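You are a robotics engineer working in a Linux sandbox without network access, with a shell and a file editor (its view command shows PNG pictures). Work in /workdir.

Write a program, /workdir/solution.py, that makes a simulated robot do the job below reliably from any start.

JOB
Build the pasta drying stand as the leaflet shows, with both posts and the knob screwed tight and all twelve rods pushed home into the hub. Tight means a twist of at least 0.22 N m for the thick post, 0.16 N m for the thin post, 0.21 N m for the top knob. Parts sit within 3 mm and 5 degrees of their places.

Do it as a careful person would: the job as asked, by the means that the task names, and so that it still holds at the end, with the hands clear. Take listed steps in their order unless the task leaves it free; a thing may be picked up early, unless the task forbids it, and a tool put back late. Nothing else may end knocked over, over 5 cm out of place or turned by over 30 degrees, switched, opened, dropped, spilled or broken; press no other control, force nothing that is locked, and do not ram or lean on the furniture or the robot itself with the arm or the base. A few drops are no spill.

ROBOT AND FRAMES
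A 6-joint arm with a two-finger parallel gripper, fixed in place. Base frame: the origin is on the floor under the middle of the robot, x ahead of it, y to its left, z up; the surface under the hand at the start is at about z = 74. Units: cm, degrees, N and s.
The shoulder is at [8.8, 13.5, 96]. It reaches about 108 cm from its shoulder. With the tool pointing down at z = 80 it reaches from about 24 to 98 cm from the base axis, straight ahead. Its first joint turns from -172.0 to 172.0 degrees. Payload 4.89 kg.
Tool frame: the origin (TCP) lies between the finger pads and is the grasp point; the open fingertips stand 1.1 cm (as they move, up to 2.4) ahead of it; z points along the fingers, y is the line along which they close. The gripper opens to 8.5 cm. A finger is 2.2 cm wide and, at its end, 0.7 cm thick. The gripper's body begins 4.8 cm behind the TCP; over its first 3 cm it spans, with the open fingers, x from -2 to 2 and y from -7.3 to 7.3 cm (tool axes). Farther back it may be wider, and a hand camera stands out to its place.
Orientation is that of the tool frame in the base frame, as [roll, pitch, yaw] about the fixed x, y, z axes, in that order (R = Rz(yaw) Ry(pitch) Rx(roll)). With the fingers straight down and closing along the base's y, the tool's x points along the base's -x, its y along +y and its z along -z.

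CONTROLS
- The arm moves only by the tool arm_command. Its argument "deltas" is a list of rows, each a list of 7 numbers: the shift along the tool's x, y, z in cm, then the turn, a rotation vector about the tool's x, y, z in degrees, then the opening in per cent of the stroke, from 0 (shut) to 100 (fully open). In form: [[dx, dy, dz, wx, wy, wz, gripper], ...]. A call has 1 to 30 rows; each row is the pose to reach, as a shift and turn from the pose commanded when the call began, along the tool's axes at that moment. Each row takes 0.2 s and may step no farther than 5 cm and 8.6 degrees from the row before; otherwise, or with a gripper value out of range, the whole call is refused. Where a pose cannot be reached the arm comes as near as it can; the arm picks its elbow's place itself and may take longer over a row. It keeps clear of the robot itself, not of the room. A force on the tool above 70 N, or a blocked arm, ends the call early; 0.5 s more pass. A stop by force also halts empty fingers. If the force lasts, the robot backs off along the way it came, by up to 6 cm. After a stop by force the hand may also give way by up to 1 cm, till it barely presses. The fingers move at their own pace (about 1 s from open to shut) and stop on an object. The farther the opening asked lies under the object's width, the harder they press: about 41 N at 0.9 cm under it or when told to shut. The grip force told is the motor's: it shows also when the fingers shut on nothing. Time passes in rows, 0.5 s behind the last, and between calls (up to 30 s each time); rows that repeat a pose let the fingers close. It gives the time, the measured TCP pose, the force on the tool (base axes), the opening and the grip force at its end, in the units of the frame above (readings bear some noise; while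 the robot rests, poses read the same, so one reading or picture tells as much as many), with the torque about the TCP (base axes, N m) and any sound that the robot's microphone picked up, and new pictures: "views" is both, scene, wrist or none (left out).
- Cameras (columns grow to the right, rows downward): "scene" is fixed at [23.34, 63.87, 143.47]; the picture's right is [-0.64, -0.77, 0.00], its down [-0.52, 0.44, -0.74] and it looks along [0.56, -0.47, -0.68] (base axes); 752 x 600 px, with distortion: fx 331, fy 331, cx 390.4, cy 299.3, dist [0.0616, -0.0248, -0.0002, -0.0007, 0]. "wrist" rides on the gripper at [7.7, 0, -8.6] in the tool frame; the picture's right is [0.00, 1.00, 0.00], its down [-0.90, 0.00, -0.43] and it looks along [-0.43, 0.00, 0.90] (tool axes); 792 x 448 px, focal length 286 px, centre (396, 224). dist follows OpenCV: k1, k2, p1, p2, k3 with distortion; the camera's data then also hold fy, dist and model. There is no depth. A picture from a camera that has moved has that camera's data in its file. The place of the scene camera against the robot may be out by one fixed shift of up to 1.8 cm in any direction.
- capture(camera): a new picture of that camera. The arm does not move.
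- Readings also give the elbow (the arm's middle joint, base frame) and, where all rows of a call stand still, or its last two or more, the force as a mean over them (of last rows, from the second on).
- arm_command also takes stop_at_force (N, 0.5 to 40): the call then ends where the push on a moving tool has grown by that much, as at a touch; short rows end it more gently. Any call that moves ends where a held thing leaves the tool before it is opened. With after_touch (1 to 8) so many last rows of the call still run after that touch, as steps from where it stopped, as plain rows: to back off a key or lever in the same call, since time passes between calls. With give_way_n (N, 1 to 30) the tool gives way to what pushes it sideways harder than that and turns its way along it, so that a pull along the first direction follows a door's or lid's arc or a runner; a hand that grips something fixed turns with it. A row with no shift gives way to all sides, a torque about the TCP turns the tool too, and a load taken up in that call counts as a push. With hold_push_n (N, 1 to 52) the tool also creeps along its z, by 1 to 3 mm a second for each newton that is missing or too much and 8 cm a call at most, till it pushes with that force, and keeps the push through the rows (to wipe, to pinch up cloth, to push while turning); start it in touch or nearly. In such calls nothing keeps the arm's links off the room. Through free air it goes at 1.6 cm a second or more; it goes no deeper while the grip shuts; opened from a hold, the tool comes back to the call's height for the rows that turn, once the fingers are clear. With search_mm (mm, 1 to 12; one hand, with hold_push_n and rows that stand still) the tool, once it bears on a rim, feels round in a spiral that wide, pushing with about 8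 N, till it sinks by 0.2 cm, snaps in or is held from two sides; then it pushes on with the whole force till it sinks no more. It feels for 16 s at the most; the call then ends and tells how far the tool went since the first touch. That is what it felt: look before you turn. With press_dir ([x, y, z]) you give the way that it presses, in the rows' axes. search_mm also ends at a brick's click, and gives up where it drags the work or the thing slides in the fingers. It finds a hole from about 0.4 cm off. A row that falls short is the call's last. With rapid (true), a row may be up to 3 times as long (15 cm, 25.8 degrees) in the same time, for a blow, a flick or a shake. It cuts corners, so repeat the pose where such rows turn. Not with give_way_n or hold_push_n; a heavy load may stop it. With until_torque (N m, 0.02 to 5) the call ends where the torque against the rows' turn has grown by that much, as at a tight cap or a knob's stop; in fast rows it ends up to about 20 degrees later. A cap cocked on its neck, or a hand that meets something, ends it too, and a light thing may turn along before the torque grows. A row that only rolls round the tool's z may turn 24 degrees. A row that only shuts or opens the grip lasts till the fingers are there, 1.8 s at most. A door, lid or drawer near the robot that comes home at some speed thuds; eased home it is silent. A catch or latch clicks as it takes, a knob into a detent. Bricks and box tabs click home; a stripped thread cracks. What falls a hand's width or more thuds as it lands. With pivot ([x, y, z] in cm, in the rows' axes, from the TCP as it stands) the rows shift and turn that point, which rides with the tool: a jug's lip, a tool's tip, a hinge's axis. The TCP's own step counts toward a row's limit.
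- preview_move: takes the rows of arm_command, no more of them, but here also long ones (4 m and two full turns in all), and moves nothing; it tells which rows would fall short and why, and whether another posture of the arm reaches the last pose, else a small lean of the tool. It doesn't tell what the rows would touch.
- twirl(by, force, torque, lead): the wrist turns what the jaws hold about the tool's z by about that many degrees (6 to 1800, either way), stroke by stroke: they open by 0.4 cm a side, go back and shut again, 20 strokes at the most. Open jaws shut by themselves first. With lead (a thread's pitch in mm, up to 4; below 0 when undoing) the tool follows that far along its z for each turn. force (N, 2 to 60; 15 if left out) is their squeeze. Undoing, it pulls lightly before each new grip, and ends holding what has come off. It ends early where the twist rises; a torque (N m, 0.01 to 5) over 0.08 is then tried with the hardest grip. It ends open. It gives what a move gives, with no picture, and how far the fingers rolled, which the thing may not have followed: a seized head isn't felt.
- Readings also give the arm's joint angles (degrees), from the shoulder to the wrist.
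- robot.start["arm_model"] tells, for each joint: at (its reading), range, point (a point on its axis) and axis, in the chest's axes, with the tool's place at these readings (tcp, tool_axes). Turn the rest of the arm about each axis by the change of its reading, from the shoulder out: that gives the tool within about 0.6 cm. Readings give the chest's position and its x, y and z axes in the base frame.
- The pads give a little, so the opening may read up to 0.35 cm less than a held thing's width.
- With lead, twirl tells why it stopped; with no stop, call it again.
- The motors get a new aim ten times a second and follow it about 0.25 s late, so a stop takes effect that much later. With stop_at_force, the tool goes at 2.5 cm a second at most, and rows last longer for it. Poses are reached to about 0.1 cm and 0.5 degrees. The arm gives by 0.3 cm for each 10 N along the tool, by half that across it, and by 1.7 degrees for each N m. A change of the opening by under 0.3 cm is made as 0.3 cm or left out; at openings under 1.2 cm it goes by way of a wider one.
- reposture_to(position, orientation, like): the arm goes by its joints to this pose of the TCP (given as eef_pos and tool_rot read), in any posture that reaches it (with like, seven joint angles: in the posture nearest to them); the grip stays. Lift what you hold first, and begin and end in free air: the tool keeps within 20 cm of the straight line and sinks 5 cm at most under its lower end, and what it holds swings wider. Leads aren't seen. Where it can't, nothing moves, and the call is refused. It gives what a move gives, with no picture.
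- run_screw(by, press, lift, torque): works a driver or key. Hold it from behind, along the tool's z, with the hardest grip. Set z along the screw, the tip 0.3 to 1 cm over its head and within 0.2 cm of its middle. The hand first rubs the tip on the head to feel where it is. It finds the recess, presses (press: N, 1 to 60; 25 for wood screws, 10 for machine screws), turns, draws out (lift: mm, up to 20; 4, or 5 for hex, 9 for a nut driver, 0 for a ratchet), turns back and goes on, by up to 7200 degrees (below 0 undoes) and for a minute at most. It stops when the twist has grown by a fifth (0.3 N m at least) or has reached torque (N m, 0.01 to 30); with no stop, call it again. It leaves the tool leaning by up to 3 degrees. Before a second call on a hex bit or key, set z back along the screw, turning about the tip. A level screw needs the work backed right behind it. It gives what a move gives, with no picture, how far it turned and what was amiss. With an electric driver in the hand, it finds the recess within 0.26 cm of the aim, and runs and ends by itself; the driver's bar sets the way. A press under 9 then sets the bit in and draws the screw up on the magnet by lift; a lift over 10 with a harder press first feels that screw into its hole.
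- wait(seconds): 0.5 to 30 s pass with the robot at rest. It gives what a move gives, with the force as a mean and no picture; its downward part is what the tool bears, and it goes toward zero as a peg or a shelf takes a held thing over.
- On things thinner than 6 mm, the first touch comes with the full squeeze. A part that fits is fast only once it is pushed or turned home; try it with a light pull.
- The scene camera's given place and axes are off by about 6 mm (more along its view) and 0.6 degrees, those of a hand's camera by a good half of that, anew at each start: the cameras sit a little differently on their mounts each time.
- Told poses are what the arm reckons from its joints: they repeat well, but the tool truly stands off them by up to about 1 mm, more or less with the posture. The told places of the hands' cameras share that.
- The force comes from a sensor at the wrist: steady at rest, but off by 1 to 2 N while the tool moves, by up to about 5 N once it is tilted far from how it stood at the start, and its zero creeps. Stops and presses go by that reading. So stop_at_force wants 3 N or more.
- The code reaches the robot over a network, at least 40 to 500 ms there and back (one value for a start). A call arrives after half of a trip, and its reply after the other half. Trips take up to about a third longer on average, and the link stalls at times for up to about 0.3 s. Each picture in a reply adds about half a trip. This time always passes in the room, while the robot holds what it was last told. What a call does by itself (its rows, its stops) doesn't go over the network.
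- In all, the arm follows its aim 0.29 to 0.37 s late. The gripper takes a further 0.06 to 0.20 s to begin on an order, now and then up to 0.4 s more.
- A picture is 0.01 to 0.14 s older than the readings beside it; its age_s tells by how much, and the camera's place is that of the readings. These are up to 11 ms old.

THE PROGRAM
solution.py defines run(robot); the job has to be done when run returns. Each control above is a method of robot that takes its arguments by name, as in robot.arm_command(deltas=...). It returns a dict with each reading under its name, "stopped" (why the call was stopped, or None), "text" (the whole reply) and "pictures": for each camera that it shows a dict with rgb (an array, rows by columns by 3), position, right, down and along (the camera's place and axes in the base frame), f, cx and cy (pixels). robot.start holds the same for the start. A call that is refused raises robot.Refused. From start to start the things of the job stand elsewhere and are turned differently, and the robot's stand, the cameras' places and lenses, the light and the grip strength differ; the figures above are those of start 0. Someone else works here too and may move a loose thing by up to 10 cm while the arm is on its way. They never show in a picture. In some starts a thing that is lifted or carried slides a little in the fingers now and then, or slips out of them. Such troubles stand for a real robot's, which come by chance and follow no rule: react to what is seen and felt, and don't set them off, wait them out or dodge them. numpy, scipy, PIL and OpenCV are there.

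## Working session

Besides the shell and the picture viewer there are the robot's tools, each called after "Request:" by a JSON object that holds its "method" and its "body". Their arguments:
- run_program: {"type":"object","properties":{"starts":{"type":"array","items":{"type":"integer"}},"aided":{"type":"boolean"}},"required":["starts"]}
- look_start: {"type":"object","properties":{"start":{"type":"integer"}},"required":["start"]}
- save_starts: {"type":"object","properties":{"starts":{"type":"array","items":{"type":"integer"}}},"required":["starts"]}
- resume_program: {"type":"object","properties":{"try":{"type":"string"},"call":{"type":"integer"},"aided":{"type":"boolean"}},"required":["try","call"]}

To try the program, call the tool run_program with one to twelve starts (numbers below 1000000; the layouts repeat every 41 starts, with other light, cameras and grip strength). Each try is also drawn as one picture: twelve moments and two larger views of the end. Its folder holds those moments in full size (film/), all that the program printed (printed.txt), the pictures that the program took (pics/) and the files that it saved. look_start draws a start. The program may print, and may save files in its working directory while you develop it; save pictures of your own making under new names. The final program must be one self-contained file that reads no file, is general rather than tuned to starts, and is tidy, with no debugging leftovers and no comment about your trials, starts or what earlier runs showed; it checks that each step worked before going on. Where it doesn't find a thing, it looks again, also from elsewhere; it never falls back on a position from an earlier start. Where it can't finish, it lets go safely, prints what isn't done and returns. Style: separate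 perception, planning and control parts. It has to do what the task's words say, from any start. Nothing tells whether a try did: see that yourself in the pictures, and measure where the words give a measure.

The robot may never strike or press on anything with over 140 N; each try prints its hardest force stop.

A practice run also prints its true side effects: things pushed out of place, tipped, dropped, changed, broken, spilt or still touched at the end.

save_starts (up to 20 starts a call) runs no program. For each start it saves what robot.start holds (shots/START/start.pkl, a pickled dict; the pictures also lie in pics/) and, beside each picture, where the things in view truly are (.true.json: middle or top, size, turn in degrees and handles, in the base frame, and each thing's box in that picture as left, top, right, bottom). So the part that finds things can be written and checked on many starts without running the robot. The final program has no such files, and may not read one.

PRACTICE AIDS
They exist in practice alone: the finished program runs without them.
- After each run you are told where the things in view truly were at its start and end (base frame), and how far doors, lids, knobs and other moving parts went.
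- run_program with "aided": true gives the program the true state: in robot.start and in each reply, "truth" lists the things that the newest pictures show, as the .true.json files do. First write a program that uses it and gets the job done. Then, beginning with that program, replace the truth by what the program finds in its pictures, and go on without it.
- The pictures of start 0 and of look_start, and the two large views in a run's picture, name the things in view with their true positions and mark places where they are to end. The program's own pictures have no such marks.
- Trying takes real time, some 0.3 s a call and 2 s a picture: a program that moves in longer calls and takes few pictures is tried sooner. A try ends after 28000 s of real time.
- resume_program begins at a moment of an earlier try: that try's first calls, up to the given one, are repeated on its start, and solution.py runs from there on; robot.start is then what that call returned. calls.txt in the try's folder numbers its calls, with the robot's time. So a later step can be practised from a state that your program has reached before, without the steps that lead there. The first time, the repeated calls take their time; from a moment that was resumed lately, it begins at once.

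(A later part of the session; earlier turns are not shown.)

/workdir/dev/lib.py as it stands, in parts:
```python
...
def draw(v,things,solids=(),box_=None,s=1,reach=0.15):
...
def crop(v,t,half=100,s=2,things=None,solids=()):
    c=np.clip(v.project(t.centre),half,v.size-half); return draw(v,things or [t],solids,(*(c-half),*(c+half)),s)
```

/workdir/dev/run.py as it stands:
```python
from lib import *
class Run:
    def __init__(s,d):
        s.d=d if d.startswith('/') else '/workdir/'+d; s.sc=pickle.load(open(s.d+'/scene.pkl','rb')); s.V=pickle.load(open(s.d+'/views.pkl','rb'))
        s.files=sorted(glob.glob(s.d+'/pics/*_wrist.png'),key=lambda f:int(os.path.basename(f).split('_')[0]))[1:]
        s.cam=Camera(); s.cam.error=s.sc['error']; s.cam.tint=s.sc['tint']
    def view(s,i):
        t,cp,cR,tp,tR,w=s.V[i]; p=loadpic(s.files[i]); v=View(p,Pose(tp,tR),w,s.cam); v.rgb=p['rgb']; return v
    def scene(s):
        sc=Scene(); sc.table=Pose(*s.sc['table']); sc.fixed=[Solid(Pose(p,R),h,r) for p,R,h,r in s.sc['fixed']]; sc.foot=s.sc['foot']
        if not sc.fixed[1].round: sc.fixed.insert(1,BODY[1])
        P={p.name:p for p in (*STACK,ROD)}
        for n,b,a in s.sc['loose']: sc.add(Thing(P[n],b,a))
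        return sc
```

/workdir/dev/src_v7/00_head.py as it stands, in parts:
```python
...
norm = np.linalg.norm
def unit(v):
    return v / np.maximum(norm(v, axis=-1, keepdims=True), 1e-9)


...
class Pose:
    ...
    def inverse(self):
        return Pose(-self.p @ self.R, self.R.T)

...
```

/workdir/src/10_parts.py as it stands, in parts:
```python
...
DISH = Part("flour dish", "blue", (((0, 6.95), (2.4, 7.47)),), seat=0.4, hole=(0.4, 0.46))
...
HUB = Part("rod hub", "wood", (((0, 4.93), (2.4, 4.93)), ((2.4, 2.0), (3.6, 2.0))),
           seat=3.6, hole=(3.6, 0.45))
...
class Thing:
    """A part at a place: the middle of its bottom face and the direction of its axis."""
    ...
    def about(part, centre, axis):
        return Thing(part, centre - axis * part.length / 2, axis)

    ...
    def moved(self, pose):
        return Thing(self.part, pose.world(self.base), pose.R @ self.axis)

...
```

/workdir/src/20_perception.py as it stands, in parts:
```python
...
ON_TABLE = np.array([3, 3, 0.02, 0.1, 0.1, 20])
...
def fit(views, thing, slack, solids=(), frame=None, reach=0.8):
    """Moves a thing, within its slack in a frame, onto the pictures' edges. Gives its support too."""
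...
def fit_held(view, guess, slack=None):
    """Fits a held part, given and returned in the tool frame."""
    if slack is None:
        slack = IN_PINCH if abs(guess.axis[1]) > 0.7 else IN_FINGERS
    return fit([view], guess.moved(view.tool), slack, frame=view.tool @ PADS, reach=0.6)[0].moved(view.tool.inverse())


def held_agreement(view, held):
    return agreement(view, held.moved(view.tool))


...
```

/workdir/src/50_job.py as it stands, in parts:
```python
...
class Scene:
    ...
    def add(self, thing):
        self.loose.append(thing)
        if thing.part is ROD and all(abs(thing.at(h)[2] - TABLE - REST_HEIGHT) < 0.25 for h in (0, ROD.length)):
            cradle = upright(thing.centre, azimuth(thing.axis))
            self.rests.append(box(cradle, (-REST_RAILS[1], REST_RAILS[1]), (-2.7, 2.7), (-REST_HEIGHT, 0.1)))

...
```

```bash
cd /workdir/dev; cat > t14.py <<'E'
from run import *
r=Run('runs/044_start26'); sc=r.scene()
d=Thing.about(DISH,np.array([99.94,-8.76,75.28]),Z)
v0,v1=r.view(14),r.view(15)
a,s=fit([v0],d,ON_TABLE); print(a.centre,a.axis,s)
g=a.moved(v1.tool.inverse())
h=fit_held(v1,g).moved(v1.tool); print(h.centre,h.axis,held_agreement(v1,h.moved(v1.tool.inverse())))
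for sl in (np.array([1,0.3,1,3,10,5]),np.array([1,0.1,0.1,6,10,5]),np.array([1,0.05,0.03,6,10,5])):
    k=fit_held(v1,g,sl).moved(v1.tool); print(sl,k.centre,k.axis,held_agreement(v1,k.moved(v1.tool.inverse())))
cv2.imwrite('/tmp/a.png',np.vstack([draw(v0,[a],s=1.5),draw(v1,[h],s=1.5)]))
E
python3 t14.py
```

```text
[99.92 -8.78 75.31] [-0. -0.  1.] 1.0
[99.8  -8.78 75.65] [-0.01 -0.    1.  ] 0.8647864259712689
[ 1.   0.3  1.   3.  10.   5. ] [99.83 -8.77 75.5 ] [-0.03 -0.02  1.  ] 0.9640180476439062
[ 1.   0.1  0.1  6.  10.   5. ] [99.83 -8.77 75.5 ] [-0.03 -0.02  1.  ] 0.9644486440312471
[ 1.    0.05  0.03  6.   10.    5.  ] [99.83 -8.76 75.51] [-0.03 -0.02  1.  ] 0.9641716235658316
```

View /tmp/a.png

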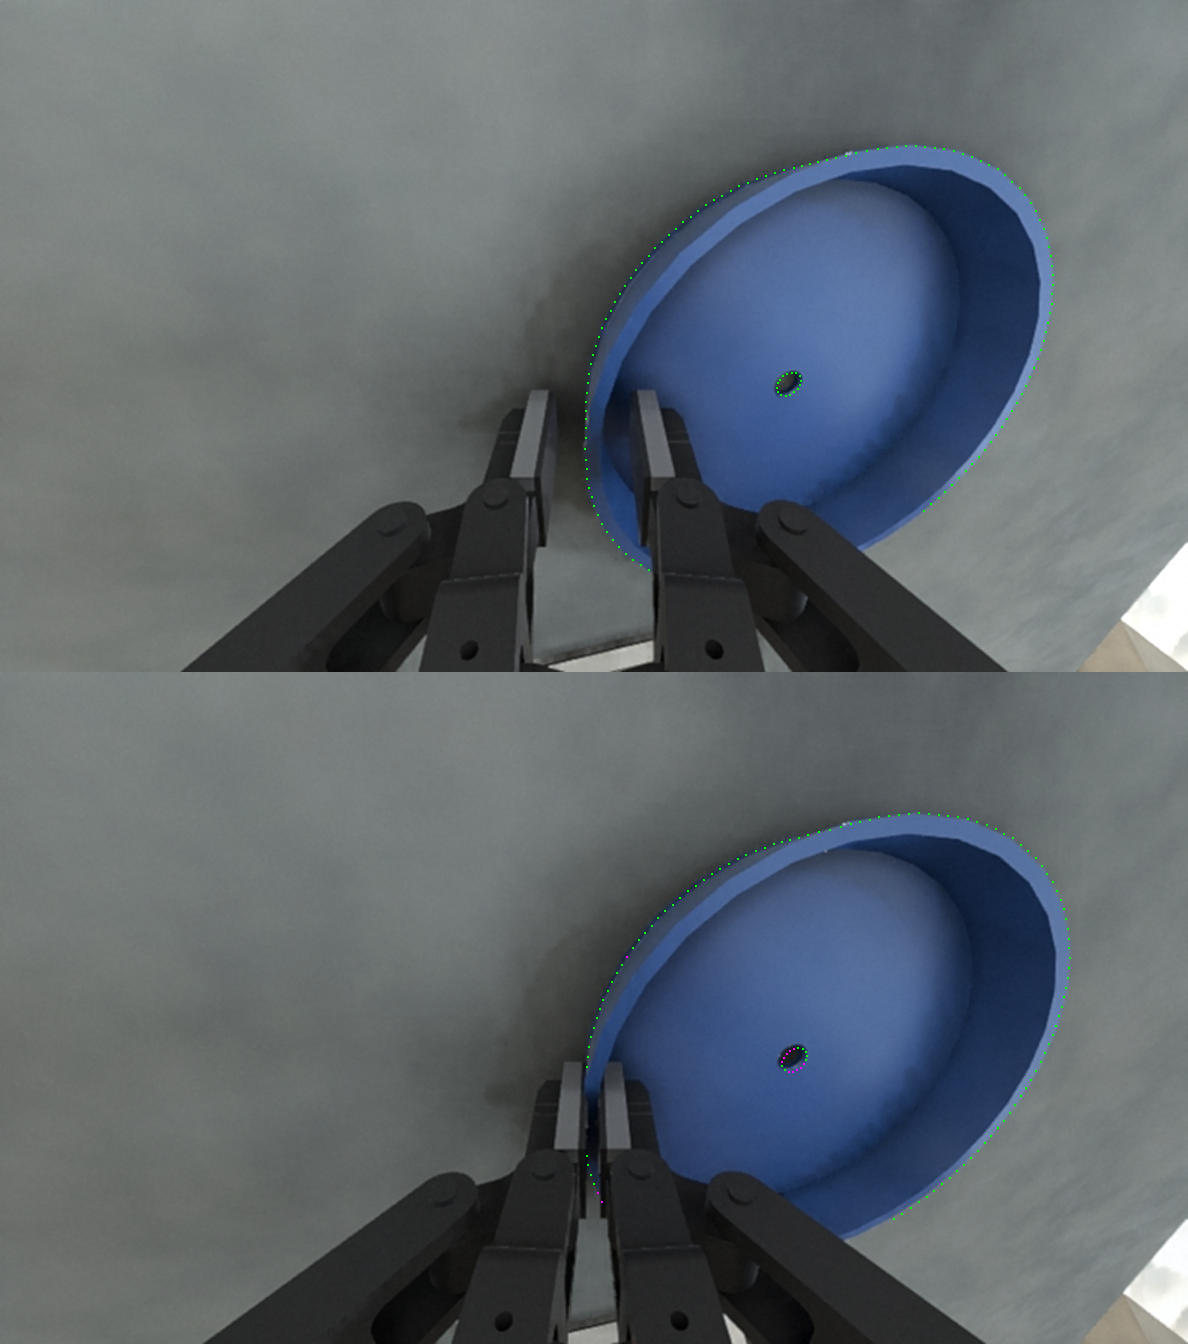

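```bash
cd /workdir; grep -n "IN_PINCH" dev/src_v5/*.py dev/src_v6/*.py dev/src_v7a/*.py dev/src_v7/*.py | cut -c1-200; for r in 038 039 040 041 042; do echo $r; grep -h "fit fit_held flour dish" runs/${r}_*/log.txt | awk '{print $7,$9,$11}' | head -4; done
```

```text
dev/src_v5/20_perception.py:28:IN_PINCH = np.array([1, 0.3, 1, 3, 10, 5])
dev/src_v5/20_perception.py:462:        slack = IN_PINCH if guess.part is DISH else IN_FINGERS
dev/src_v5/50_job.py:570:                tip = fit_held(view, self.load.now, IN_PINCH).base - self.load.now.base
dev/src_v6/20_perception.py:28:IN_PINCH = np.array([1, 0.3, 1, 3, 10, 5])
dev/src_v6/20_perception.py:462:        slack = IN_PINCH if guess.part is DISH else IN_FINGERS
dev/src_v6/50_job.py:589:                tip = fit_held(view, self.load.now, IN_PINCH).base - self.load.now.base
dev/src_v7a/20_perception.py:28:IN_PINCH = np.array([1, 0.3, 1, 3, 10, 5])
dev/src_v7a/20_perception.py:475:        slack = IN_PINCH if abs(guess.axis[1]) > 0.7 else IN_FINGERS
dev/src_v7a/50_job.py:601:                tip = fit_held(view, self.load.now, IN_PINCH).base - self.load.now.base
dev/src_v7/20_perception.py:28:IN_PINCH = np.array([1, 0.3, 1, 3, 10, 5])
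dev/src_v7/20_perception.py:477:        slack = IN_PINCH if abs(guess.axis[1]) > 0.7 else IN_FINGERS
dev/src_v7/50_job.py:623:                tip = fit_held(view, self.load.now, IN_PINCH).base - self.load.now.base
038
[-0.02,-0.2,0.24] 2.0 0.98
[-0.11,0.03,0.3] 1.6 0.98
[0.08,-0.08,0.08] 1.4 0.98
[-0.09,-0.11,0.2] 1.8 0.98
039
[-0.12,-0.05,0.17] 1.3 0.99
[0.28,-0.04,0.14] 1.5 0.90
[-0.23,0.26,0.06] 1.3 0.98
[-0.12,-0.05,0.25] 1.2 0.96
040
[-0.08,-0.,0.16] 1.5 0.96
[0.13,-0.22,0.19] 1.8 0.97
[0.01,0.02,0.11] 1.4 1.00
[-0.09,0.,0.13] 1.6 0.98
041
[-0.12,-0.03,0.3] 0.6 0.90
[0.14,-0.19,0.25] 0.5 0.91
[-0.22,0.12,0.29] 0.4 0.93
[-0.1,0.09,0.2] 0.6 0.97
042
[0.01,-0.13,0.27] 0.7 0.93
[-0.01,0.06,0.14] 0.3 0.90
[-0.37,0.23,0.33] 0.4 0.93
[-0.11,-0.16,0.35] 0.5 0.86
```

```bash
cd /workdir; cat runs/044_start10/printed.txt | head; grep -n "## drop" runs/044_start10/log.txt; awk '/## drop rod hub/{f=1} f' runs/044_start10/log.txt | cut -c1-190 | head -70
```

```text
Trying again: practice drop of the flour dish.
Trying again: practice drop of the thick post.
The thick post is tight at 0.32 N m.
Trying again: practice drop of the thin post.
The thin post is tight at 0.25 N m.
Trying again: practice drop of the rod hub.
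Trying again: the rod hub does not stay put.
Trying again: the rod hub does not stay put.
Trying again: the rod hub does not stay put.
Trying again: the rod hub does not stay put.
57:## drop flour dish [12.91,4.2,8.55] [-0.01,0.01,1.]
143:## drop thick post [-0.01,-0.05,14.18] [0.,-0.01,1.]
221:## drop thin post [0.4,-8.75,18.15] [0.01,-0.,1.]
458:## drop rod hub [0.08,-2.78,29.87] [-0.,0.,1.]
## drop rod hub [0.08,-2.78,29.87] [-0.,0.,1.]
!! put_on practice drop of the rod hub
>> recover
 c175 t484 let_go/grip 2 [66.71,-35.81,107.42] e [0.02,-0.12,0.13] er [0.,-0.,-0.1] q7 10 F [0.,-0.6,0.] Tz 0.02 w 5.56 0.0  
 c176 t485 draw_back/travel 4 [66.7,-35.78,112.39] e [0.,-0.1,0.1] er [0.,-0.,-0.1] q7 10 F [0.,-0.2,-0.1] Tz -0.03 w 5.56 0.1  
>> inspect rod hub
 c177 t487 go/travel 6 [60.88,-30.02,109.54] e [0.02,-0.09,0.13] er [0.1,-0.1,0.2] q7 -13 F [-0.7,-1.5,0.] Tz 0.11 w 5.56 0.0  
 c178 t489 go/grip 2 [60.86,-29.97,109.51] e [-0.01,-0.01,0.06] er [0.1,-0.1,0.1] q7 -13 F [-0.9,-1.,-0.2] Tz 0.07 w 8.51 0.0  
 look 54
 c179 t491 go/travel 7 [60.24,-34.41,109.46] e [0.04,-0.09,0.05] er [-0.,0.1,-0.1] q7 -62 F [-1.3,-0.9,0.1] Tz 0.03 w 8.51 0.0  
 look 55
  fit fit_mounted rod hub [66.5,-33.07,95.18] d [-0.05,-0.03,-0.12] ang 0.0 sup 0.01
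  fit fit_mounted rod hub [66.59,-33.08,96.27] d [0.04,-0.04,0.17] ang 0.0 sup 0.01
  fit fit_mounted rod hub [66.5,-33.03,96.67] d [-0.05,0.01,-0.23] ang 0.0 sup 0.01
  seat rod hub [0.04,-0.04,0.97] sup 0.01
>> seek rod hub 
 c180 t494 go/travel 5 [63.06,-36.39,101.53] e [-0.,0.03,0.03] er [0.1,-0.,-0.] q7 -53 F [-0.1,-0.4,0.8] Tz 0.01 w 8.51 0.0  
 look 56
 c181 t498 go/travel 14 [65.51,-32.33,101.54] e [0.03,-0.01,0.04] er [0.,0.1,-0.1] q7 30 F [0.,-0.4,0.7] Tz 0.01 w 8.51 0.1  
 look 57
 c182 t504 go/travel 25 [66.71,-39.53,101.49] e [0.03,-0.02,-0.01] er [0.,-0.2,0.3] q7 -133 F [0.,-0.7,0.5] Tz 0.01 w 8.51 0.0  
 look 58
  fit fit_fallen rod hub [67.27,-39.14,75.8] d [0.56,-0.33,0.6] ang 7.8 sup 0.20
  fit fit_fallen rod hub [66.91,-38.81,76.22] d [0.2,0.,1.02] ang 1.4 sup 0.17
  fit fit_fallen rod hub [66.99,-39.01,77.31] d [0.28,-0.2,2.11] ang 3.9 sup 0.18
  fit fit_fallen rod hub [67.08,-38.9,76.54] d [0.37,-0.09,1.34] ang 14.4 sup 0.21
  fit fit_fallen rod hub [67.22,-39.22,76.07] d [0.51,-0.41,0.87] ang 13.9 sup 0.22
  fit fit_fallen rod hub [67.17,-39.33,76.15] d [0.46,-0.52,0.95] ang 10.7 sup 0.21
  fit fit_fallen rod hub [66.99,-38.75,76.12] d [0.28,0.06,0.92] ang 15.8 sup 0.19
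  fit fit_fallen rod hub [67.11,-39.29,76.35] d [-0.11,-0.07,0.28] ang 4.5 sup 0.29
  fit fit_fallen rod hub [67.21,-39.16,76.78] d [0.5,0.15,-0.02] ang 3.4 sup 0.21
  fit fit_fallen rod hub [66.79,-39.14,77.31] d [0.08,0.17,0.51] ang 3.2 sup 0.16
  fit fit_fallen rod hub [66.73,-39.03,78.47] d [0.02,0.28,1.67] ang 6.9 sup 0.21
  fit fit_fallen rod hub [67.,-39.16,77.85] d [0.29,0.15,1.05] ang 4.7 sup 0.21
  fit fit_fallen rod hub [67.08,-39.33,76.56] d [0.37,-0.02,-0.24] ang 17.9 sup 0.23
  fit fit_fallen rod hub [67.,-39.36,77.52] d [0.29,-0.05,0.72] ang 9.8 sup 0.25
  fit fit_fallen rod hub [66.57,-39.51,77.24] d [-0.14,-0.2,0.44] ang 9.0 sup 0.19
  fit fit_fallen rod hub [66.98,-39.24,77.83] d [-0.02,0.13,0.31] ang 1.0 sup 0.28
  fit fit_fallen rod hub [66.88,-38.94,78.42] d [0.17,0.37,0.62] ang 5.4 sup 0.21
  fit fit_fallen rod hub [66.77,-39.02,78.08] d [0.06,0.29,0.28] ang 6.9 sup 0.19
  fit fit_fallen rod hub [66.36,-39.19,80.14] d [-0.35,0.12,2.34] ang 5.6 sup 0.29
  fit fit_fallen rod hub [66.32,-39.44,80.53] d [-0.39,-0.13,2.73] ang 14.8 sup 0.31
  fit fit_fallen rod hub [66.72,-39.21,78.63] d [0.01,0.1,0.83] ang 21.3 sup 0.24
  fit fit_fallen rod hub [66.57,-39.43,78.34] d [-0.14,-0.12,0.54] ang 14.5 sup 0.22
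  fit fit_fallen rod hub [66.41,-39.43,78.12] d [-0.3,-0.12,0.32] ang 7.2 sup 0.18
  fit fit_fallen rod hub [66.4,-38.96,81.08] d [0.07,0.48,0.55] ang 12.8 sup 0.95
  fit fit_fallen rod hub [66.4,-38.95,81.16] d [-0.31,0.36,1.36] ang 6.2 sup 0.32
  fit fit_fallen rod hub [66.32,-39.21,80.66] d [-0.39,0.1,0.86] ang 16.3 sup 0.27
  fit fit_fallen rod hub [66.39,-38.95,81.08] d [-0.32,0.36,1.28] ang 24.8 sup 0.72
  fit fit_fallen rod hub [66.39,-38.95,81.08] d [-0.32,0.36,1.28] ang 26.1 sup 0.72
  fit fit_fallen rod hub [66.37,-38.92,81.13] d [-0.34,0.39,1.33] ang 18.0 sup 0.36
  fit fit_fallen rod hub [66.29,-39.18,81.27] d [-0.42,0.13,1.47] ang 14.9 sup 0.26
  fit fit_fallen rod hub [66.26,-39.47,79.67] d [-0.45,-0.16,-0.13] ang 13.1 sup 0.21
  fit fit_fallen rod hub [66.4,-38.96,81.08] d [0.,-0.01,-0.] ang 0.2 sup 0.95
## found rod hub [-0.16,-5.92,7.08] [-0.02,-0.73,-0.68] cpu 2
>> put_on rod hub
>> shift rod hub
>> take rod hub rod hub
 c183 t529 go/travel 19 [56.69,-41.05,89.94] e [-0.01,0.03,-0.] er [-0.2,-0.,0.3] q7 -44 F [-2.2,-2.6,-0.9] Tz 0.2 w 8.51 0.1  
 look 59
  fit fit_loose rod hub [66.28,-39.,81.08] d [-0.12,-0.04,-0.] ang 0.6 sup 0.48
  loose resight rod hub [66.28,-39.,81.08] d [-0.12,-0.04,-0.] ang 0.6 sup 0.48 agr 0.45
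>> seek rod hub 
 c184 t532 go/travel 10 [62.74,-39.38,101.5] e [0.02,0.04,0.] er [0.1,-0.1,0.1] q7 -53 F [0.1,0.3,0.8] Tz -0.01 w 8.51 0.1  
 look 60
 c185 t536 go/travel 16 [65.3,-35.42,101.5] e [-0.,0.,0.] er [0.1,-0.1,-0.2] q7 31 F [0.4,-0.3,0.8] Tz 0.0 w 8.51 0.0  
 look 61
 c186 t543 go/travel 25 [66.18,-42.66,101.47] e [-0.03,-0.01,-0.03] er [-0.1,-0.,0.1] q7 -133 F [-0.2,0.2,0.1] Tz 0.01 w 8.51 0.0  
 look 62
  fit fit_fallen rod hub [67.66,-38.59,74.85] d [0.26,-0.14,-0.35] ang 4.8 sup 0.18
```

```bash
cd /workdir; cat runs/044_start33/printed.txt | head; awk '/## drop thin post/{f=1} f' runs/044_start33/log.txt | grep -v fit_fallen | cut -c1-190 | head -60; cd dev; cat > t14.py <<'E'
from run import *
r=Run('runs/044_start10'); sc=r.scene()
h=Thing.about(HUB,np.array([66.4,-38.96,81.08]),unit(np.array([-0.02,-0.73,-0.68])))
ims=[]
for i in (56,57,58,59):
    v=r.view(i); t,s=fit([v],h,ON_TABLE); print(s); ims.append(crop(v,t,110,2))
cv2.imwrite('/tmp/a.png',np.hstack(ims))
E
python3 t14.py
```

```text
Trying again: practice drop of the flour dish.
Trying again: practice drop of the thick post.
The thick post is tight at 0.30 N m.
Trying again: practice drop of the thin post.
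Trying again: the thin post does not stay put.
Trying again: the thin post does not stay put.
Trying again: the thin post does not stay put.
Trying again: the thin post does not stay put.
Trying again: the thin post does not stay put.
Not finished (a step failed again and again). Left to do: thin post not on, rod hub not on, brass collar not on, top knob not on, 12 rods not home.
## drop thin post [-3.17,-4.51,18.98] [0.,-0.,1.]
!! put_on practice drop of the thin post
>> recover
 c126 t374 let_go/grip 2 [68.69,-32.42,98.89] e [-0.03,0.03,0.04] er [0.2,-0.1,-0.1] q7 7 F [-0.2,-0.6,0.1] Tz 0.03 w 4.57 0.0  
 c127 t375 draw_back/travel 4 [68.65,-32.4,103.86] e [-0.08,0.05,0.01] er [0.2,-0.1,-0.1] q7 7 F [0.1,0.2,0.3] Tz 0.02 w 4.57 0.0  
>> inspect thin post
 c128 t377 go/travel 6 [69.18,-26.67,100.08] e [0.03,0.07,0.01] er [0.1,0.1,0.1] q7 -12 F [-0.9,0.,0.3] Tz 0.06 w 4.57 0.1  
 c129 t379 go/grip 2 [69.18,-26.69,100.07] e [0.02,0.02,-0.] er [-0.2,0.1,-0.4] q7 -12 F [-0.9,-0.1,0.2] Tz 0.05 w 8.53 0.0  
 look 43
 c130 t382 go/travel 7 [69.1,-28.75,100.04] e [0.05,-0.02,-0.03] er [0.1,0.2,-0.2] q7 -58 F [0.,0.6,0.8] Tz -0.01 w 8.53 0.1  
 look 44
  fit fit_mounted thin post [71.48,-27.98,89.69] d [-0.36,-0.1,-0.16] ang 0.0 sup 0.11
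  fit fit_mounted thin post [71.86,-27.91,90.68] d [0.01,-0.04,0.03] ang 0.0 sup 0.02
  fit fit_mounted thin post [71.89,-27.86,91.48] d [0.04,0.01,0.03] ang 0.0 sup 0.00
  seat thin post [-0.36,-0.1,-0.16] sup 0.11
>> seek thin post 
 c131 t385 go/travel 9 [65.37,-30.74,101.51] e [-0.03,-0.02,0.01] er [0.1,-0.,-0.2] q7 -12 F [0.5,0.,0.5] Tz 0.04 w 8.53 0.1  
 look 45
 c132 t388 go/travel 12 [66.42,-35.38,101.48] e [-0.03,-0.02,-0.02] er [0.3,-0.,-0.1] q7 -94 F [0.3,0.2,0.5] Tz 0.03 w 8.53 0.1  
 look 46
 c133 t394 go/travel 23 [69.77,-28.84,101.52] e [-0.02,0.05,0.02] er [-0.,-0.1,-0.] q7 72 F [-0.6,-0.8,1.2] Tz 0.04 w 8.53 0.1  
 look 47
## found thin post [-2.76,-3.68,6.85] [0.,0.,1.] cpu 3
>> put_on thin post
>> take thin post 
 c134 t398 go/travel 3 [69.09,-31.56,95.71] e [0.,0.,-0.01] er [-0.,-0.1,0.2] q7 68 F [-0.5,0.,1.] Tz 0.04 w 4.54 0.1  
 look 48
  fit fit_loose thin post [69.14,-31.54,80.85] d [0.05,0.03,0.] ang 0.0 sup 0.50
  loose resight thin post [69.14,-31.54,80.85] d [0.05,0.03,0.] ang 0.0 sup 0.50 agr 0.46
>> seek thin post 
 c135 t401 go/travel 12 [65.8,-29.93,101.52] e [0.02,-0.02,0.02] er [-0.4,-0.1,0.2] q7 -12 F [0.,0.3,0.5] Tz 0.04 w 4.54 0.1  
 c136 t403 go/grip 2 [65.8,-29.93,101.52] e [0.01,-0.02,0.01] er [-0.3,-0.1,-0.4] q7 -12 F [0.1,0.4,0.2] Tz 0.03 w 8.53 0.1  
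 look 49
 c137 t406 go/travel 12 [66.84,-34.53,101.42] e [-0.04,0.,-0.08] er [-0.,-0.,-0.1] q7 -94 F [-0.7,0.4,0.7] Tz 0.04 w 8.53 0.1  
 look 50
 c138 t412 go/travel 23 [70.21,-28.,101.48] e [0.07,0.01,-0.02] er [-0.,0.,-0.1] q7 72 F [-0.5,-0.8,0.4] Tz 0.04 w 8.53 0.0  
 look 51
## found thin post [-2.77,-3.68,6.85] [0.,0.,1.] cpu 2
 c139 t415 go/travel 3 [69.03,-31.54,95.77] e [-0.05,0.02,0.05] er [0.1,0.,0.1] q7 68 F [0.,0.5,1.1] Tz 0.05 w 4.54 0.1  
 look 52
  fit fit_loose thin post [69.11,-31.55,80.85] d [0.03,0.,0.] ang 0.0 sup 0.47
  loose resight thin post [69.11,-31.55,80.85] d [0.03,0.,0.] ang 0.0 sup 0.47 agr 0.45
>> seek thin post 
 c140 t419 go/travel 12 [65.8,-29.94,101.54] e [0.03,-0.04,0.04] er [-0.1,0.,-0.1] q7 -12 F [0.,-0.2,-0.2] Tz 0.01 w 4.54 0.0  
 c141 t420 go/grip 2 [65.8,-29.94,101.53] e [0.02,-0.03,0.02] er [-0.1,0.,-0.1] q7 -12 F [0.2,0.,-0.3] Tz 0.02 w 8.53 0.1  
 look 53
 c142 t424 go/travel 12 [66.86,-34.55,101.49] e [-0.01,-0.02,-0.01] er [-0.3,0.1,-0.2] q7 -94 F [-0.6,0.6,0.4] Tz 0.03 w 8.53 0.1  
 look 54
 c143 t430 go/travel 23 [70.11,-28.,101.47] e [-0.02,0.01,-0.03] er [0.,-0.2,0.1] q7 72 F [0.4,0.,0.4] Tz 0.06 w 8.53 0.1  
 look 55
## found thin post [-2.75,-3.7,6.85] [0.,0.,1.] cpu 2
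 c144 t433 go/travel 3 [69.16,-31.55,95.75] e [0.07,0.02,0.03] er [-0.1,0.4,0.1] q7 68 F [0.2,0.5,0.5] Tz 0.04 w 4.54 0.1  
 look 56
  fit fit_loose thin post [69.09,-31.56,80.85] d [-0.,0.01,0.] ang 0.0 sup 0.48
  loose resight thin post [69.09,-31.56,80.85] d [-0.,0.01,0.] ang 0.0 sup 0.48 agr 0.42
>> seek thin post 
 c145 t437 go/travel 12 [65.82,-29.97,101.46] e [0.04,-0.05,-0.04] er [0.,0.,-0.3] q7 -12 F [0.,-0.8,0.] Tz 0.03 w 4.54 0.1  
 c146 t438 go/grip 2 [65.81,-29.97,101.51] e [0.01,-0.03,0.02] er [0.,0.,-0.2] q7 -12 F [-0.2,-0.2,0.] Tz 0.02 w 8.53 0.0  
 look 57
 c147 t442 go/travel 12 [66.88,-34.52,101.5] e [-0.01,0.02,0.] er [0.3,-0.,-0.2] q7 -94 F [-0.3,-0.1,0.8] Tz 0.04 w 8.53 0.0  
0.9714285714285714
0.7238095238095238
0.9901960784313726
0.49230769230769234
```

View /tmp/a.png

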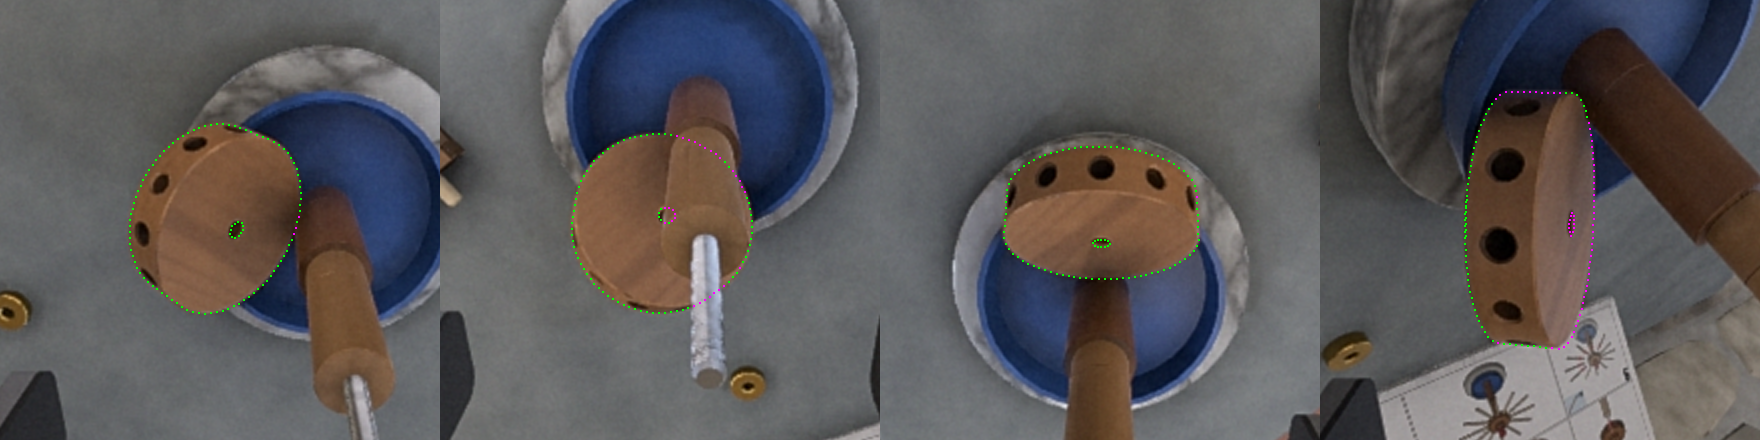

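```bash
cd /workdir; python3 - <<'E'
import glob,re,numpy as np
for kind in ('resight','take'):
    rows=[]
    for f in sorted(glob.glob('runs/0[34]*/log.txt')):
        L=open(f).read().split('\n')
        for i,l in enumerate(L):
            m=re.match(r'  loose %s (.*?) \[(.*?)\] d \[(.*?)\] ang (\S+) sup (\S+)'%kind,l)
            if m:
                c=np.array(eval(m[2])); d=np.array(eval(m[3])); s=float(m[5]); nxt=None
                if s<0.56:
                    for k in L[i+1:i+400]:
                        m2=re.match(r'  loose resight %s \[(.*?)\] d \[(.*?)\]'%m[1],k)
                        if m2: nxt=np.linalg.norm(np.array(eval(m2[1]))-np.array(eval(m2[2]))-(c-d)); break
                rows.append((s,np.linalg.norm(d),float(m[4]),m[1],f.split('/')[1],nxt))
    print(kind,len(rows),np.histogram([r[0] for r in rows],np.arange(0,1.05,.1))[0])
    seen=set()
    for r in sorted(rows,key=lambda r:r[0]):
        if r[0]<0.56 and (r[3],r[4]) not in seen: seen.add((r[3],r[4])); print('  %.2f d %.2f ang %.1f'%r[:3],r[3],r[4],'next off',r[5] and round(r[5],1))
E
```

```text
resight 1723 [   2    1    3    0   26   43   39   30  263 1316]
  0.00 d 0.46 ang 1.0 drying rod 041_start29 next off 58.8
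  0.18 d 0.17 ang 10.6 rod hub 041_start34 next off 3.4
  0.22 d 0.21 ang 0.0 thin post 043_start34 next off 1.5
  0.25 d 0.48 ang 0.3 rod hub 043_start23 next off 3.1
  0.27 d 0.30 ang 3.2 rod hub 041_start29 next off 3.0
  0.45 d 0.13 ang 0.2 rod hub 044_start10 next off 0.0
  0.47 d 0.03 ang 0.0 thin post 044_start33 next off 0.0
  0.47 d 0.50 ang 0.0 thick post 044_start6 next off 32.7
  0.55 d 0.03 ang 0.0 brass collar 040_start46 next off None
take 1634 [  15    1    0    2    7   14    6   58  404 1127]
  0.00 d 0.28 ang 3.8 thick post 033_start39 next off 7.6
  0.00 d 0.21 ang 0.0 rod hub 039_start9 next off 10.0
  0.01 d 1.41 ang 10.0 thick post 040_start67 next off 9.3
  0.02 d 0.14 ang 0.0 flour dish 042_start104 next off 8.5
  0.03 d 0.70 ang 0.0 top knob 035_start8 next off 6.5
  0.04 d 0.31 ang 0.0 flour dish 033_start13 next off 8.4
  0.04 d 0.66 ang 0.0 flour dish 035_start39 next off 8.4
  0.04 d 0.31 ang 0.0 flour dish 039_start14 next off 6.8
  0.04 d 0.37 ang 0.0 rod hub 041_start34 next off 7.1
  0.05 d 0.81 ang 0.0 flour dish 038_start73 next off 8.1
  0.05 d 0.12 ang 0.0 flour dish 044_start14 next off 5.4
  0.06 d 0.17 ang 0.0 rod hub 038_start42 next off 5.2
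  0.07 d 0.34 ang 0.0 flour dish 033_start30 next off None
  0.07 d 0.09 ang 0.0 flour dish 042_start95 next off 6.2
  0.09 d 0.18 ang 0.0 flour dish 040_start46 next off 5.3
  0.11 d 0.55 ang 0.0 rod hub 044_start1 next off 7.8
  0.32 d 0.02 ang 0.0 rod hub 039_start14 next off 0.3
  0.45 d 0.02 ang 0.3 rod hub 039_start10 next off 0.1
  0.47 d 0.02 ang 0.3 drying rod 041_start29 next off 56.6
  0.50 d 0.03 ang 0.0 rod hub 039_start18 next off 0.0
```

```bash
cd /workdir; cat runs/044_start6/printed.txt | head; awk '/## drop rod hub/{f=1} f' runs/044_start6/log.txt | grep -v fit_fallen | cut -c1-190 | head -30; echo ------; cat runs/044_start1/printed.txt | head; awk '/## drop rod hub/{f=1} f' runs/044_start1/log.txt | grep -v fit_fallen | cut -c1-190 | head -60
```

```text
Trying again: practice drop of the flour dish.
Trying again: practice drop of the thick post.
Trying again: the thick post is not between the fingers.
Trying again: the thick post is not between the fingers.
The thick post is tight at 0.31 N m.
Trying again: practice drop of the thin post.
The thin post is tight at 0.26 N m.
Trying again: practice drop of the rod hub.
Not finished (the rod hub was not found). Left to do: rod hub not on, brass collar not on, top knob not on, 12 rods not home.
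## drop rod hub [-0.,0.08,32.7] [0.,-0.,1.]
!! put_on practice drop of the rod hub
>> recover
 c186 t639 let_go/grip 2 [43.07,-19.87,110.2] e [-0.02,0.03,-0.01] er [-0.2,0.2,0.2] q7 -7 F [-0.4,-0.3,-0.1] Tz 0.01 w 5.54 0.0  
 c187 t641 draw_back/travel 4 [43.06,-19.86,115.17] e [-0.02,0.05,-0.04] er [-0.2,0.2,0.2] q7 -7 F [-0.1,0.1,0.] Tz 0.01 w 5.54 0.0  
>> seek rod hub 
 c188 t643 go/travel 5 [39.73,-18.11,101.51] e [-0.08,0.01,0.01] er [0.1,0.2,0.2] q7 -20 F [-0.1,0.2,0.5] Tz 0.02 w 5.54 0.1  
 c189 t644 go/grip 2 [39.74,-18.11,101.52] e [-0.04,0.01,0.02] er [0.1,0.1,-0.4] q7 -21 F [-0.1,-0.2,0.6] Tz 0.01 w 8.5 0.1  
 look 65
 c190 t648 go/travel 12 [40.81,-22.79,101.5] e [0.03,-0.01,0.] er [-0.1,0.1,-0.4] q7 -104 F [-0.5,0.3,0.3] Tz 0.0 w 8.5 0.2  
 look 66
 c191 t654 go/travel 23 [44.25,-16.36,101.53] e [0.02,-0.01,0.03] er [-0.1,0.,-0.1] q7 66 F [-0.6,-0.4,0.2] Tz 0.0 w 8.5 0.0  
 look 67
 c192 t660 go/travel 19 [53.,16.98,115.94] e [-0.05,0.05,-0.06] er [0.1,0.2,-0.2] q7 -16 F [-0.4,-0.7,0.2] Tz 0.01 w 8.5 0.0  
 look 68
 c193 t663 go/travel 7 [55.15,-8.89,115.99] e [-0.06,-0.03,-0.01] er [-0.,-0.2,-0.1] q7 -16 F [-0.2,0.4,0.4] Tz 0.02 w 8.5 0.0  
 look 69
 c194 t666 go/travel 7 [44.09,-32.24,115.95] e [-0.09,0.04,-0.05] er [0.,-0.1,0.1] q7 -16 F [-0.1,-0.1,0.5] Tz 0.01 w 8.5 0.1  
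 look 70
 c195 t668 go/travel 7 [22.92,-47.03,116.] e [-0.01,0.02,0.] er [0.2,-0.1,-0.] q7 -16 F [-0.3,-0.1,0.5] Tz 0.01 w 8.5 0.1  
 look 71
 c196 t672 go/travel 8 [36.22,-71.9,115.89] e [0.01,0.01,-0.11] er [-0.1,0.3,0.2] q7 -10 F [0.2,-0.5,0.3] Tz 0.0 w 8.5 0.1  
 look 72
 c197 t675 go/travel 8 [61.91,-54.35,115.94] e [-0.,0.04,-0.06] er [0.2,0.3,-0.2] q7 -10 F [-0.7,-0.5,0.3] Tz 0.03 w 8.5 0.1  
 look 73
 c198 t678 go/travel 9 [79.62,-25.74,115.98] e [-0.04,-0.08,-0.02] er [0.,-0.2,0.1] q7 -10 F [-0.3,-0.7,0.4] Tz 0.04 w 8.5 0.1  
 look 74
 c199 t681 go/travel 8 [83.94,3.81,115.92] e [0.03,0.01,-0.08] er [0.,0.1,0.1] q7 -10 F [-0.7,-0.9,0.2] Tz 0.03 w 8.5 0.1  
 look 75
 c200 t687 go/travel 19 [29.43,-22.7,90.75] e [0.1,0.02,-0.02] er [0.1,-0.1,-0.3] q7 -115 F [-1.4,-1.7,-0.2] Tz 0.13 w 8.5 0.0  
------
Trying again: practice drop of the flour dish.
Trying again: practice drop of the thick post.
The thick post is tight at 0.36 N m.
Trying again: practice drop of the thin post.
The thin post is tight at 0.27 N m.
Trying again: the rod hub is not between the fingers.
Trying again: practice drop of the rod hub.
Not finished (the rod hub was not found). Left to do: rod hub not on, brass collar not on, top knob not on, 12 rods not home.
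## drop rod hub [-4.41,-2.96,30.7] [-0.,0.,1.]
!! put_on practice drop of the rod hub
>> recover
 c197 t565 let_go/grip 2 [63.71,-33.85,108.32] e [0.01,-0.03,0.03] er [0.,-0.,0.] q7 -8 F [-0.2,-0.1,0.4] Tz 0.03 w 5.47 0.1  
 c198 t567 draw_back/travel 4 [63.72,-33.84,113.36] e [0.03,-0.04,0.07] er [0.,-0.,0.] q7 -8 F [0.6,-0.2,-0.1] Tz 0.0 w 5.47 0.1  
>> seek rod hub 
 c199 t568 go/travel 4 [60.53,-31.99,101.54] e [0.01,-0.01,0.04] er [-0.1,-0.,0.3] q7 -12 F [0.,-0.1,0.1] Tz 0.05 w 5.47 0.1  
 c200 t570 go/grip 2 [60.51,-31.98,101.56] e [-0.01,0.,0.05] er [0.,-0.1,0.2] q7 -12 F [0.2,0.1,0.1] Tz 0.03 w 8.48 0.0  
 look 66
 c201 t574 go/travel 12 [61.29,-36.69,101.49] e [-0.02,-0.02,-0.01] er [-0.3,-0.,0.1] q7 -95 F [0.1,0.1,0.] Tz 0.02 w 8.48 0.1  
 look 67
 c202 t581 go/travel 30 [66.91,-32.02,105.55] e [-0.02,0.,0.05] er [0.1,-0.2,-0.1] q7 111 F [-0.2,-0.6,0.2] Tz 0.03 w 8.48 0.0  
 c203 t582 go/travel 2 [66.98,-32.07,101.5] e [0.05,-0.05,0.] er [0.1,-0.2,-0.2] q7 111 F [-0.1,0.2,0.6] Tz 0.03 w 8.48 0.0  
 look 68
 c204 t590 go/travel 29 [51.34,20.85,115.97] e [-0.11,0.,-0.03] er [-0.,-0.3,-0.1] q7 -16 F [0.1,-0.2,0.5] Tz 0.03 w 8.48 0.0  
 look 69
 c205 t593 go/travel 7 [55.75,-4.76,116.08] e [-0.03,-0.09,0.08] er [-0.,-0.1,-0.2] q7 -16 F [0.2,0.2,0.2] Tz 0.02 w 8.48 0.0  
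 look 70
 c206 t595 go/travel 7 [46.72,-28.91,116.] e [-0.06,0.02,0.] er [0.,0.,-0.1] q7 -16 F [0.5,0.3,0.1] Tz 0.03 w 8.48 0.1  
 look 71
 c207 t598 go/travel 7 [26.83,-45.41,116.02] e [-0.02,0.04,0.02] er [-0.3,-0.,0.] q7 -16 F [0.1,0.1,0.1] Tz 0.03 w 8.48 0.1  
 look 72
 c208 t602 go/travel 8 [42.16,-69.09,115.94] e [-0.03,0.01,-0.06] er [0.1,0.3,-0.2] q7 -10 F [-0.1,0.1,0.2] Tz 0.04 w 8.48 0.1  
 look 73
 c209 t605 go/travel 8 [66.39,-49.48,115.97] e [0.08,-0.02,-0.03] er [0.3,0.1,0.2] q7 -10 F [-0.4,-0.9,0.] Tz 0.05 w 8.48 0.1  
 look 74
 c210 t608 go/travel 9 [81.55,-19.3,115.93] e [-0.01,0.04,-0.07] er [0.2,0.,0.1] q7 -10 F [-0.5,-0.6,0.3] Tz 0.02 w 8.48 0.0  
 look 75
 c211 t611 go/travel 8 [83.23,10.39,115.94] e [-0.08,0.02,-0.06] er [0.1,-0.1,-0.1] q7 -10 F [0.,-0.3,0.2] Tz 0.04 w 8.48 0.1  
 look 76
 c212 t617 go/travel 13 [55.53,-24.57,90.73] e [0.06,-0.05,-0.04] er [0.1,-0.2,-0.1] q7 -16 F [-2.,-2.,0.] Tz 0.27 w 8.48 0.0  
 look 77
 c213 t621 go/travel 12 [59.78,-42.14,90.74] e [0.04,-0.05,-0.03] er [-0.,-0.3,-0.1] q7 -119 F [-1.4,1.3,0.6] Tz -0.1 w 8.48 0.1  
 look 78
 c214 t628 go/travel 28 [72.02,-17.26,90.69] e [-0.01,0.02,-0.08] er [-0.2,-0.2,-0.1] q7 92 F [0.9,-1.1,-0.2] Tz -0.08 w 8.48 0.0  
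 look 79
 c215 t635 go/travel 30 [73.52,-28.49,103.99] e [-0.02,0.,-0.07] er [0.,-0.,-0.1] q7 -139 F [0.9,1.1,0.] Tz 0.08 w 8.48 0.1  
 c216 t638 go/travel 10 [73.83,-38.02,93.79] e [-0.01,-0.03,-0.05] er [0.2,-0.1,-0.1] q7 -170 F [1.,1.5,0.5] Tz 0.13 w 8.48 0.1  
 look 80
!! seek the rod hub was not found
!! recover the rod hub was not found
>> withdraw
 c217 t650 go/travel 25 [47.9,-23.44,115.97] e [0.02,0.02,-0.03] er [0.1,0.2,0.2] q7 -16 F [0.2,-0.3,-0.1] Tz 0.02 w 8.48 0.1  
cpu 86.549613194
```

View /workdir/runs/044_start1/film.png

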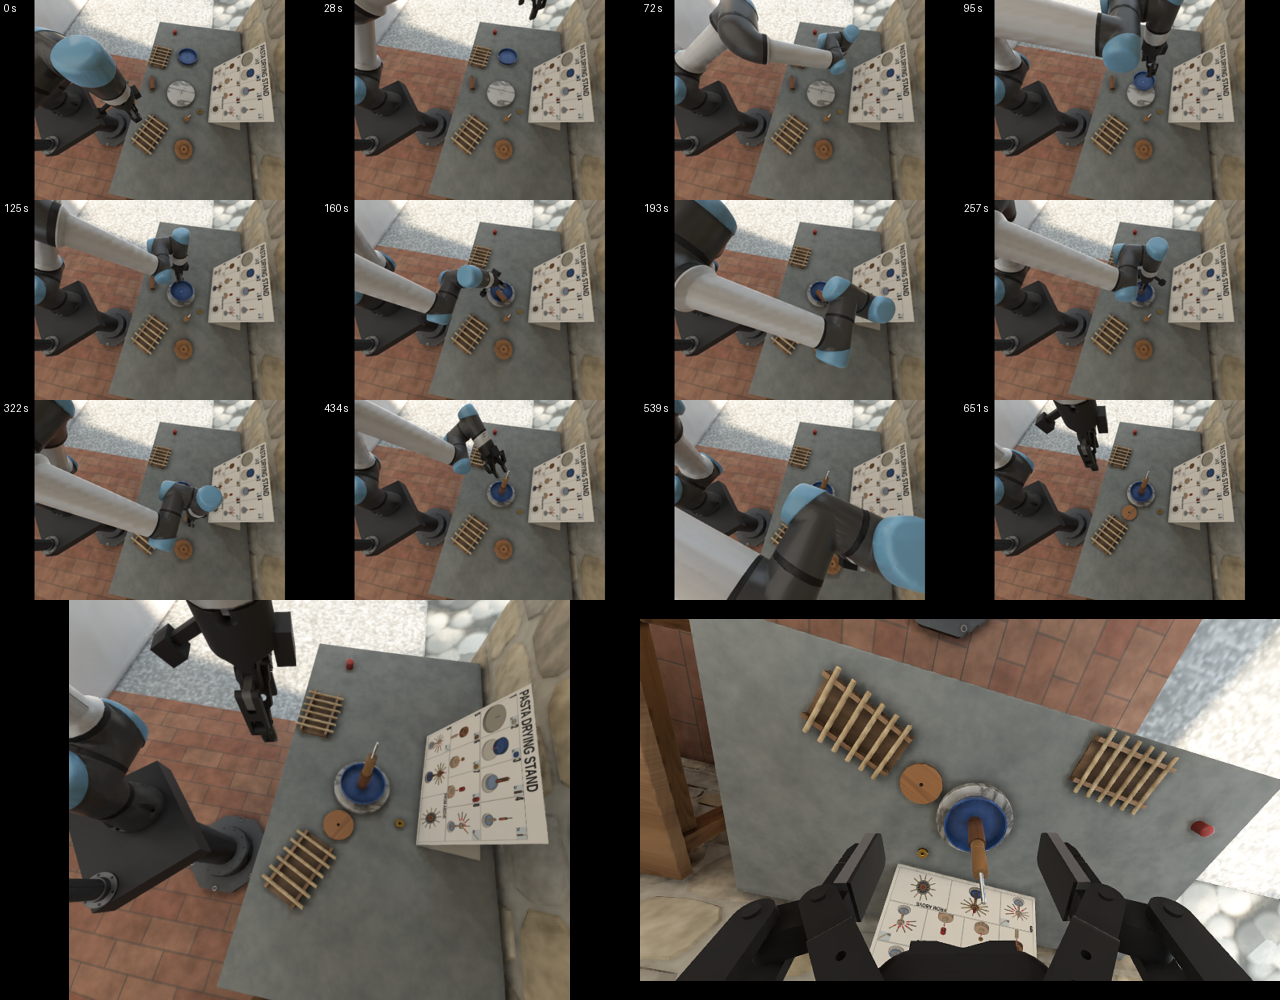

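```bash
cd /workdir/dev; cat > t14.py <<'E'
from run import *
r=Run('runs/044_start1'); sc=r.scene()
ims=[r.view(i).rgb[...,::-1] for i in (66,67,68,70,77,78)]
cv2.imwrite('/tmp/a.png',np.vstack([np.hstack(ims[i:i+2]) for i in (0,2,4)]))
E
python3 t14.py
```

```text
(no output)
```

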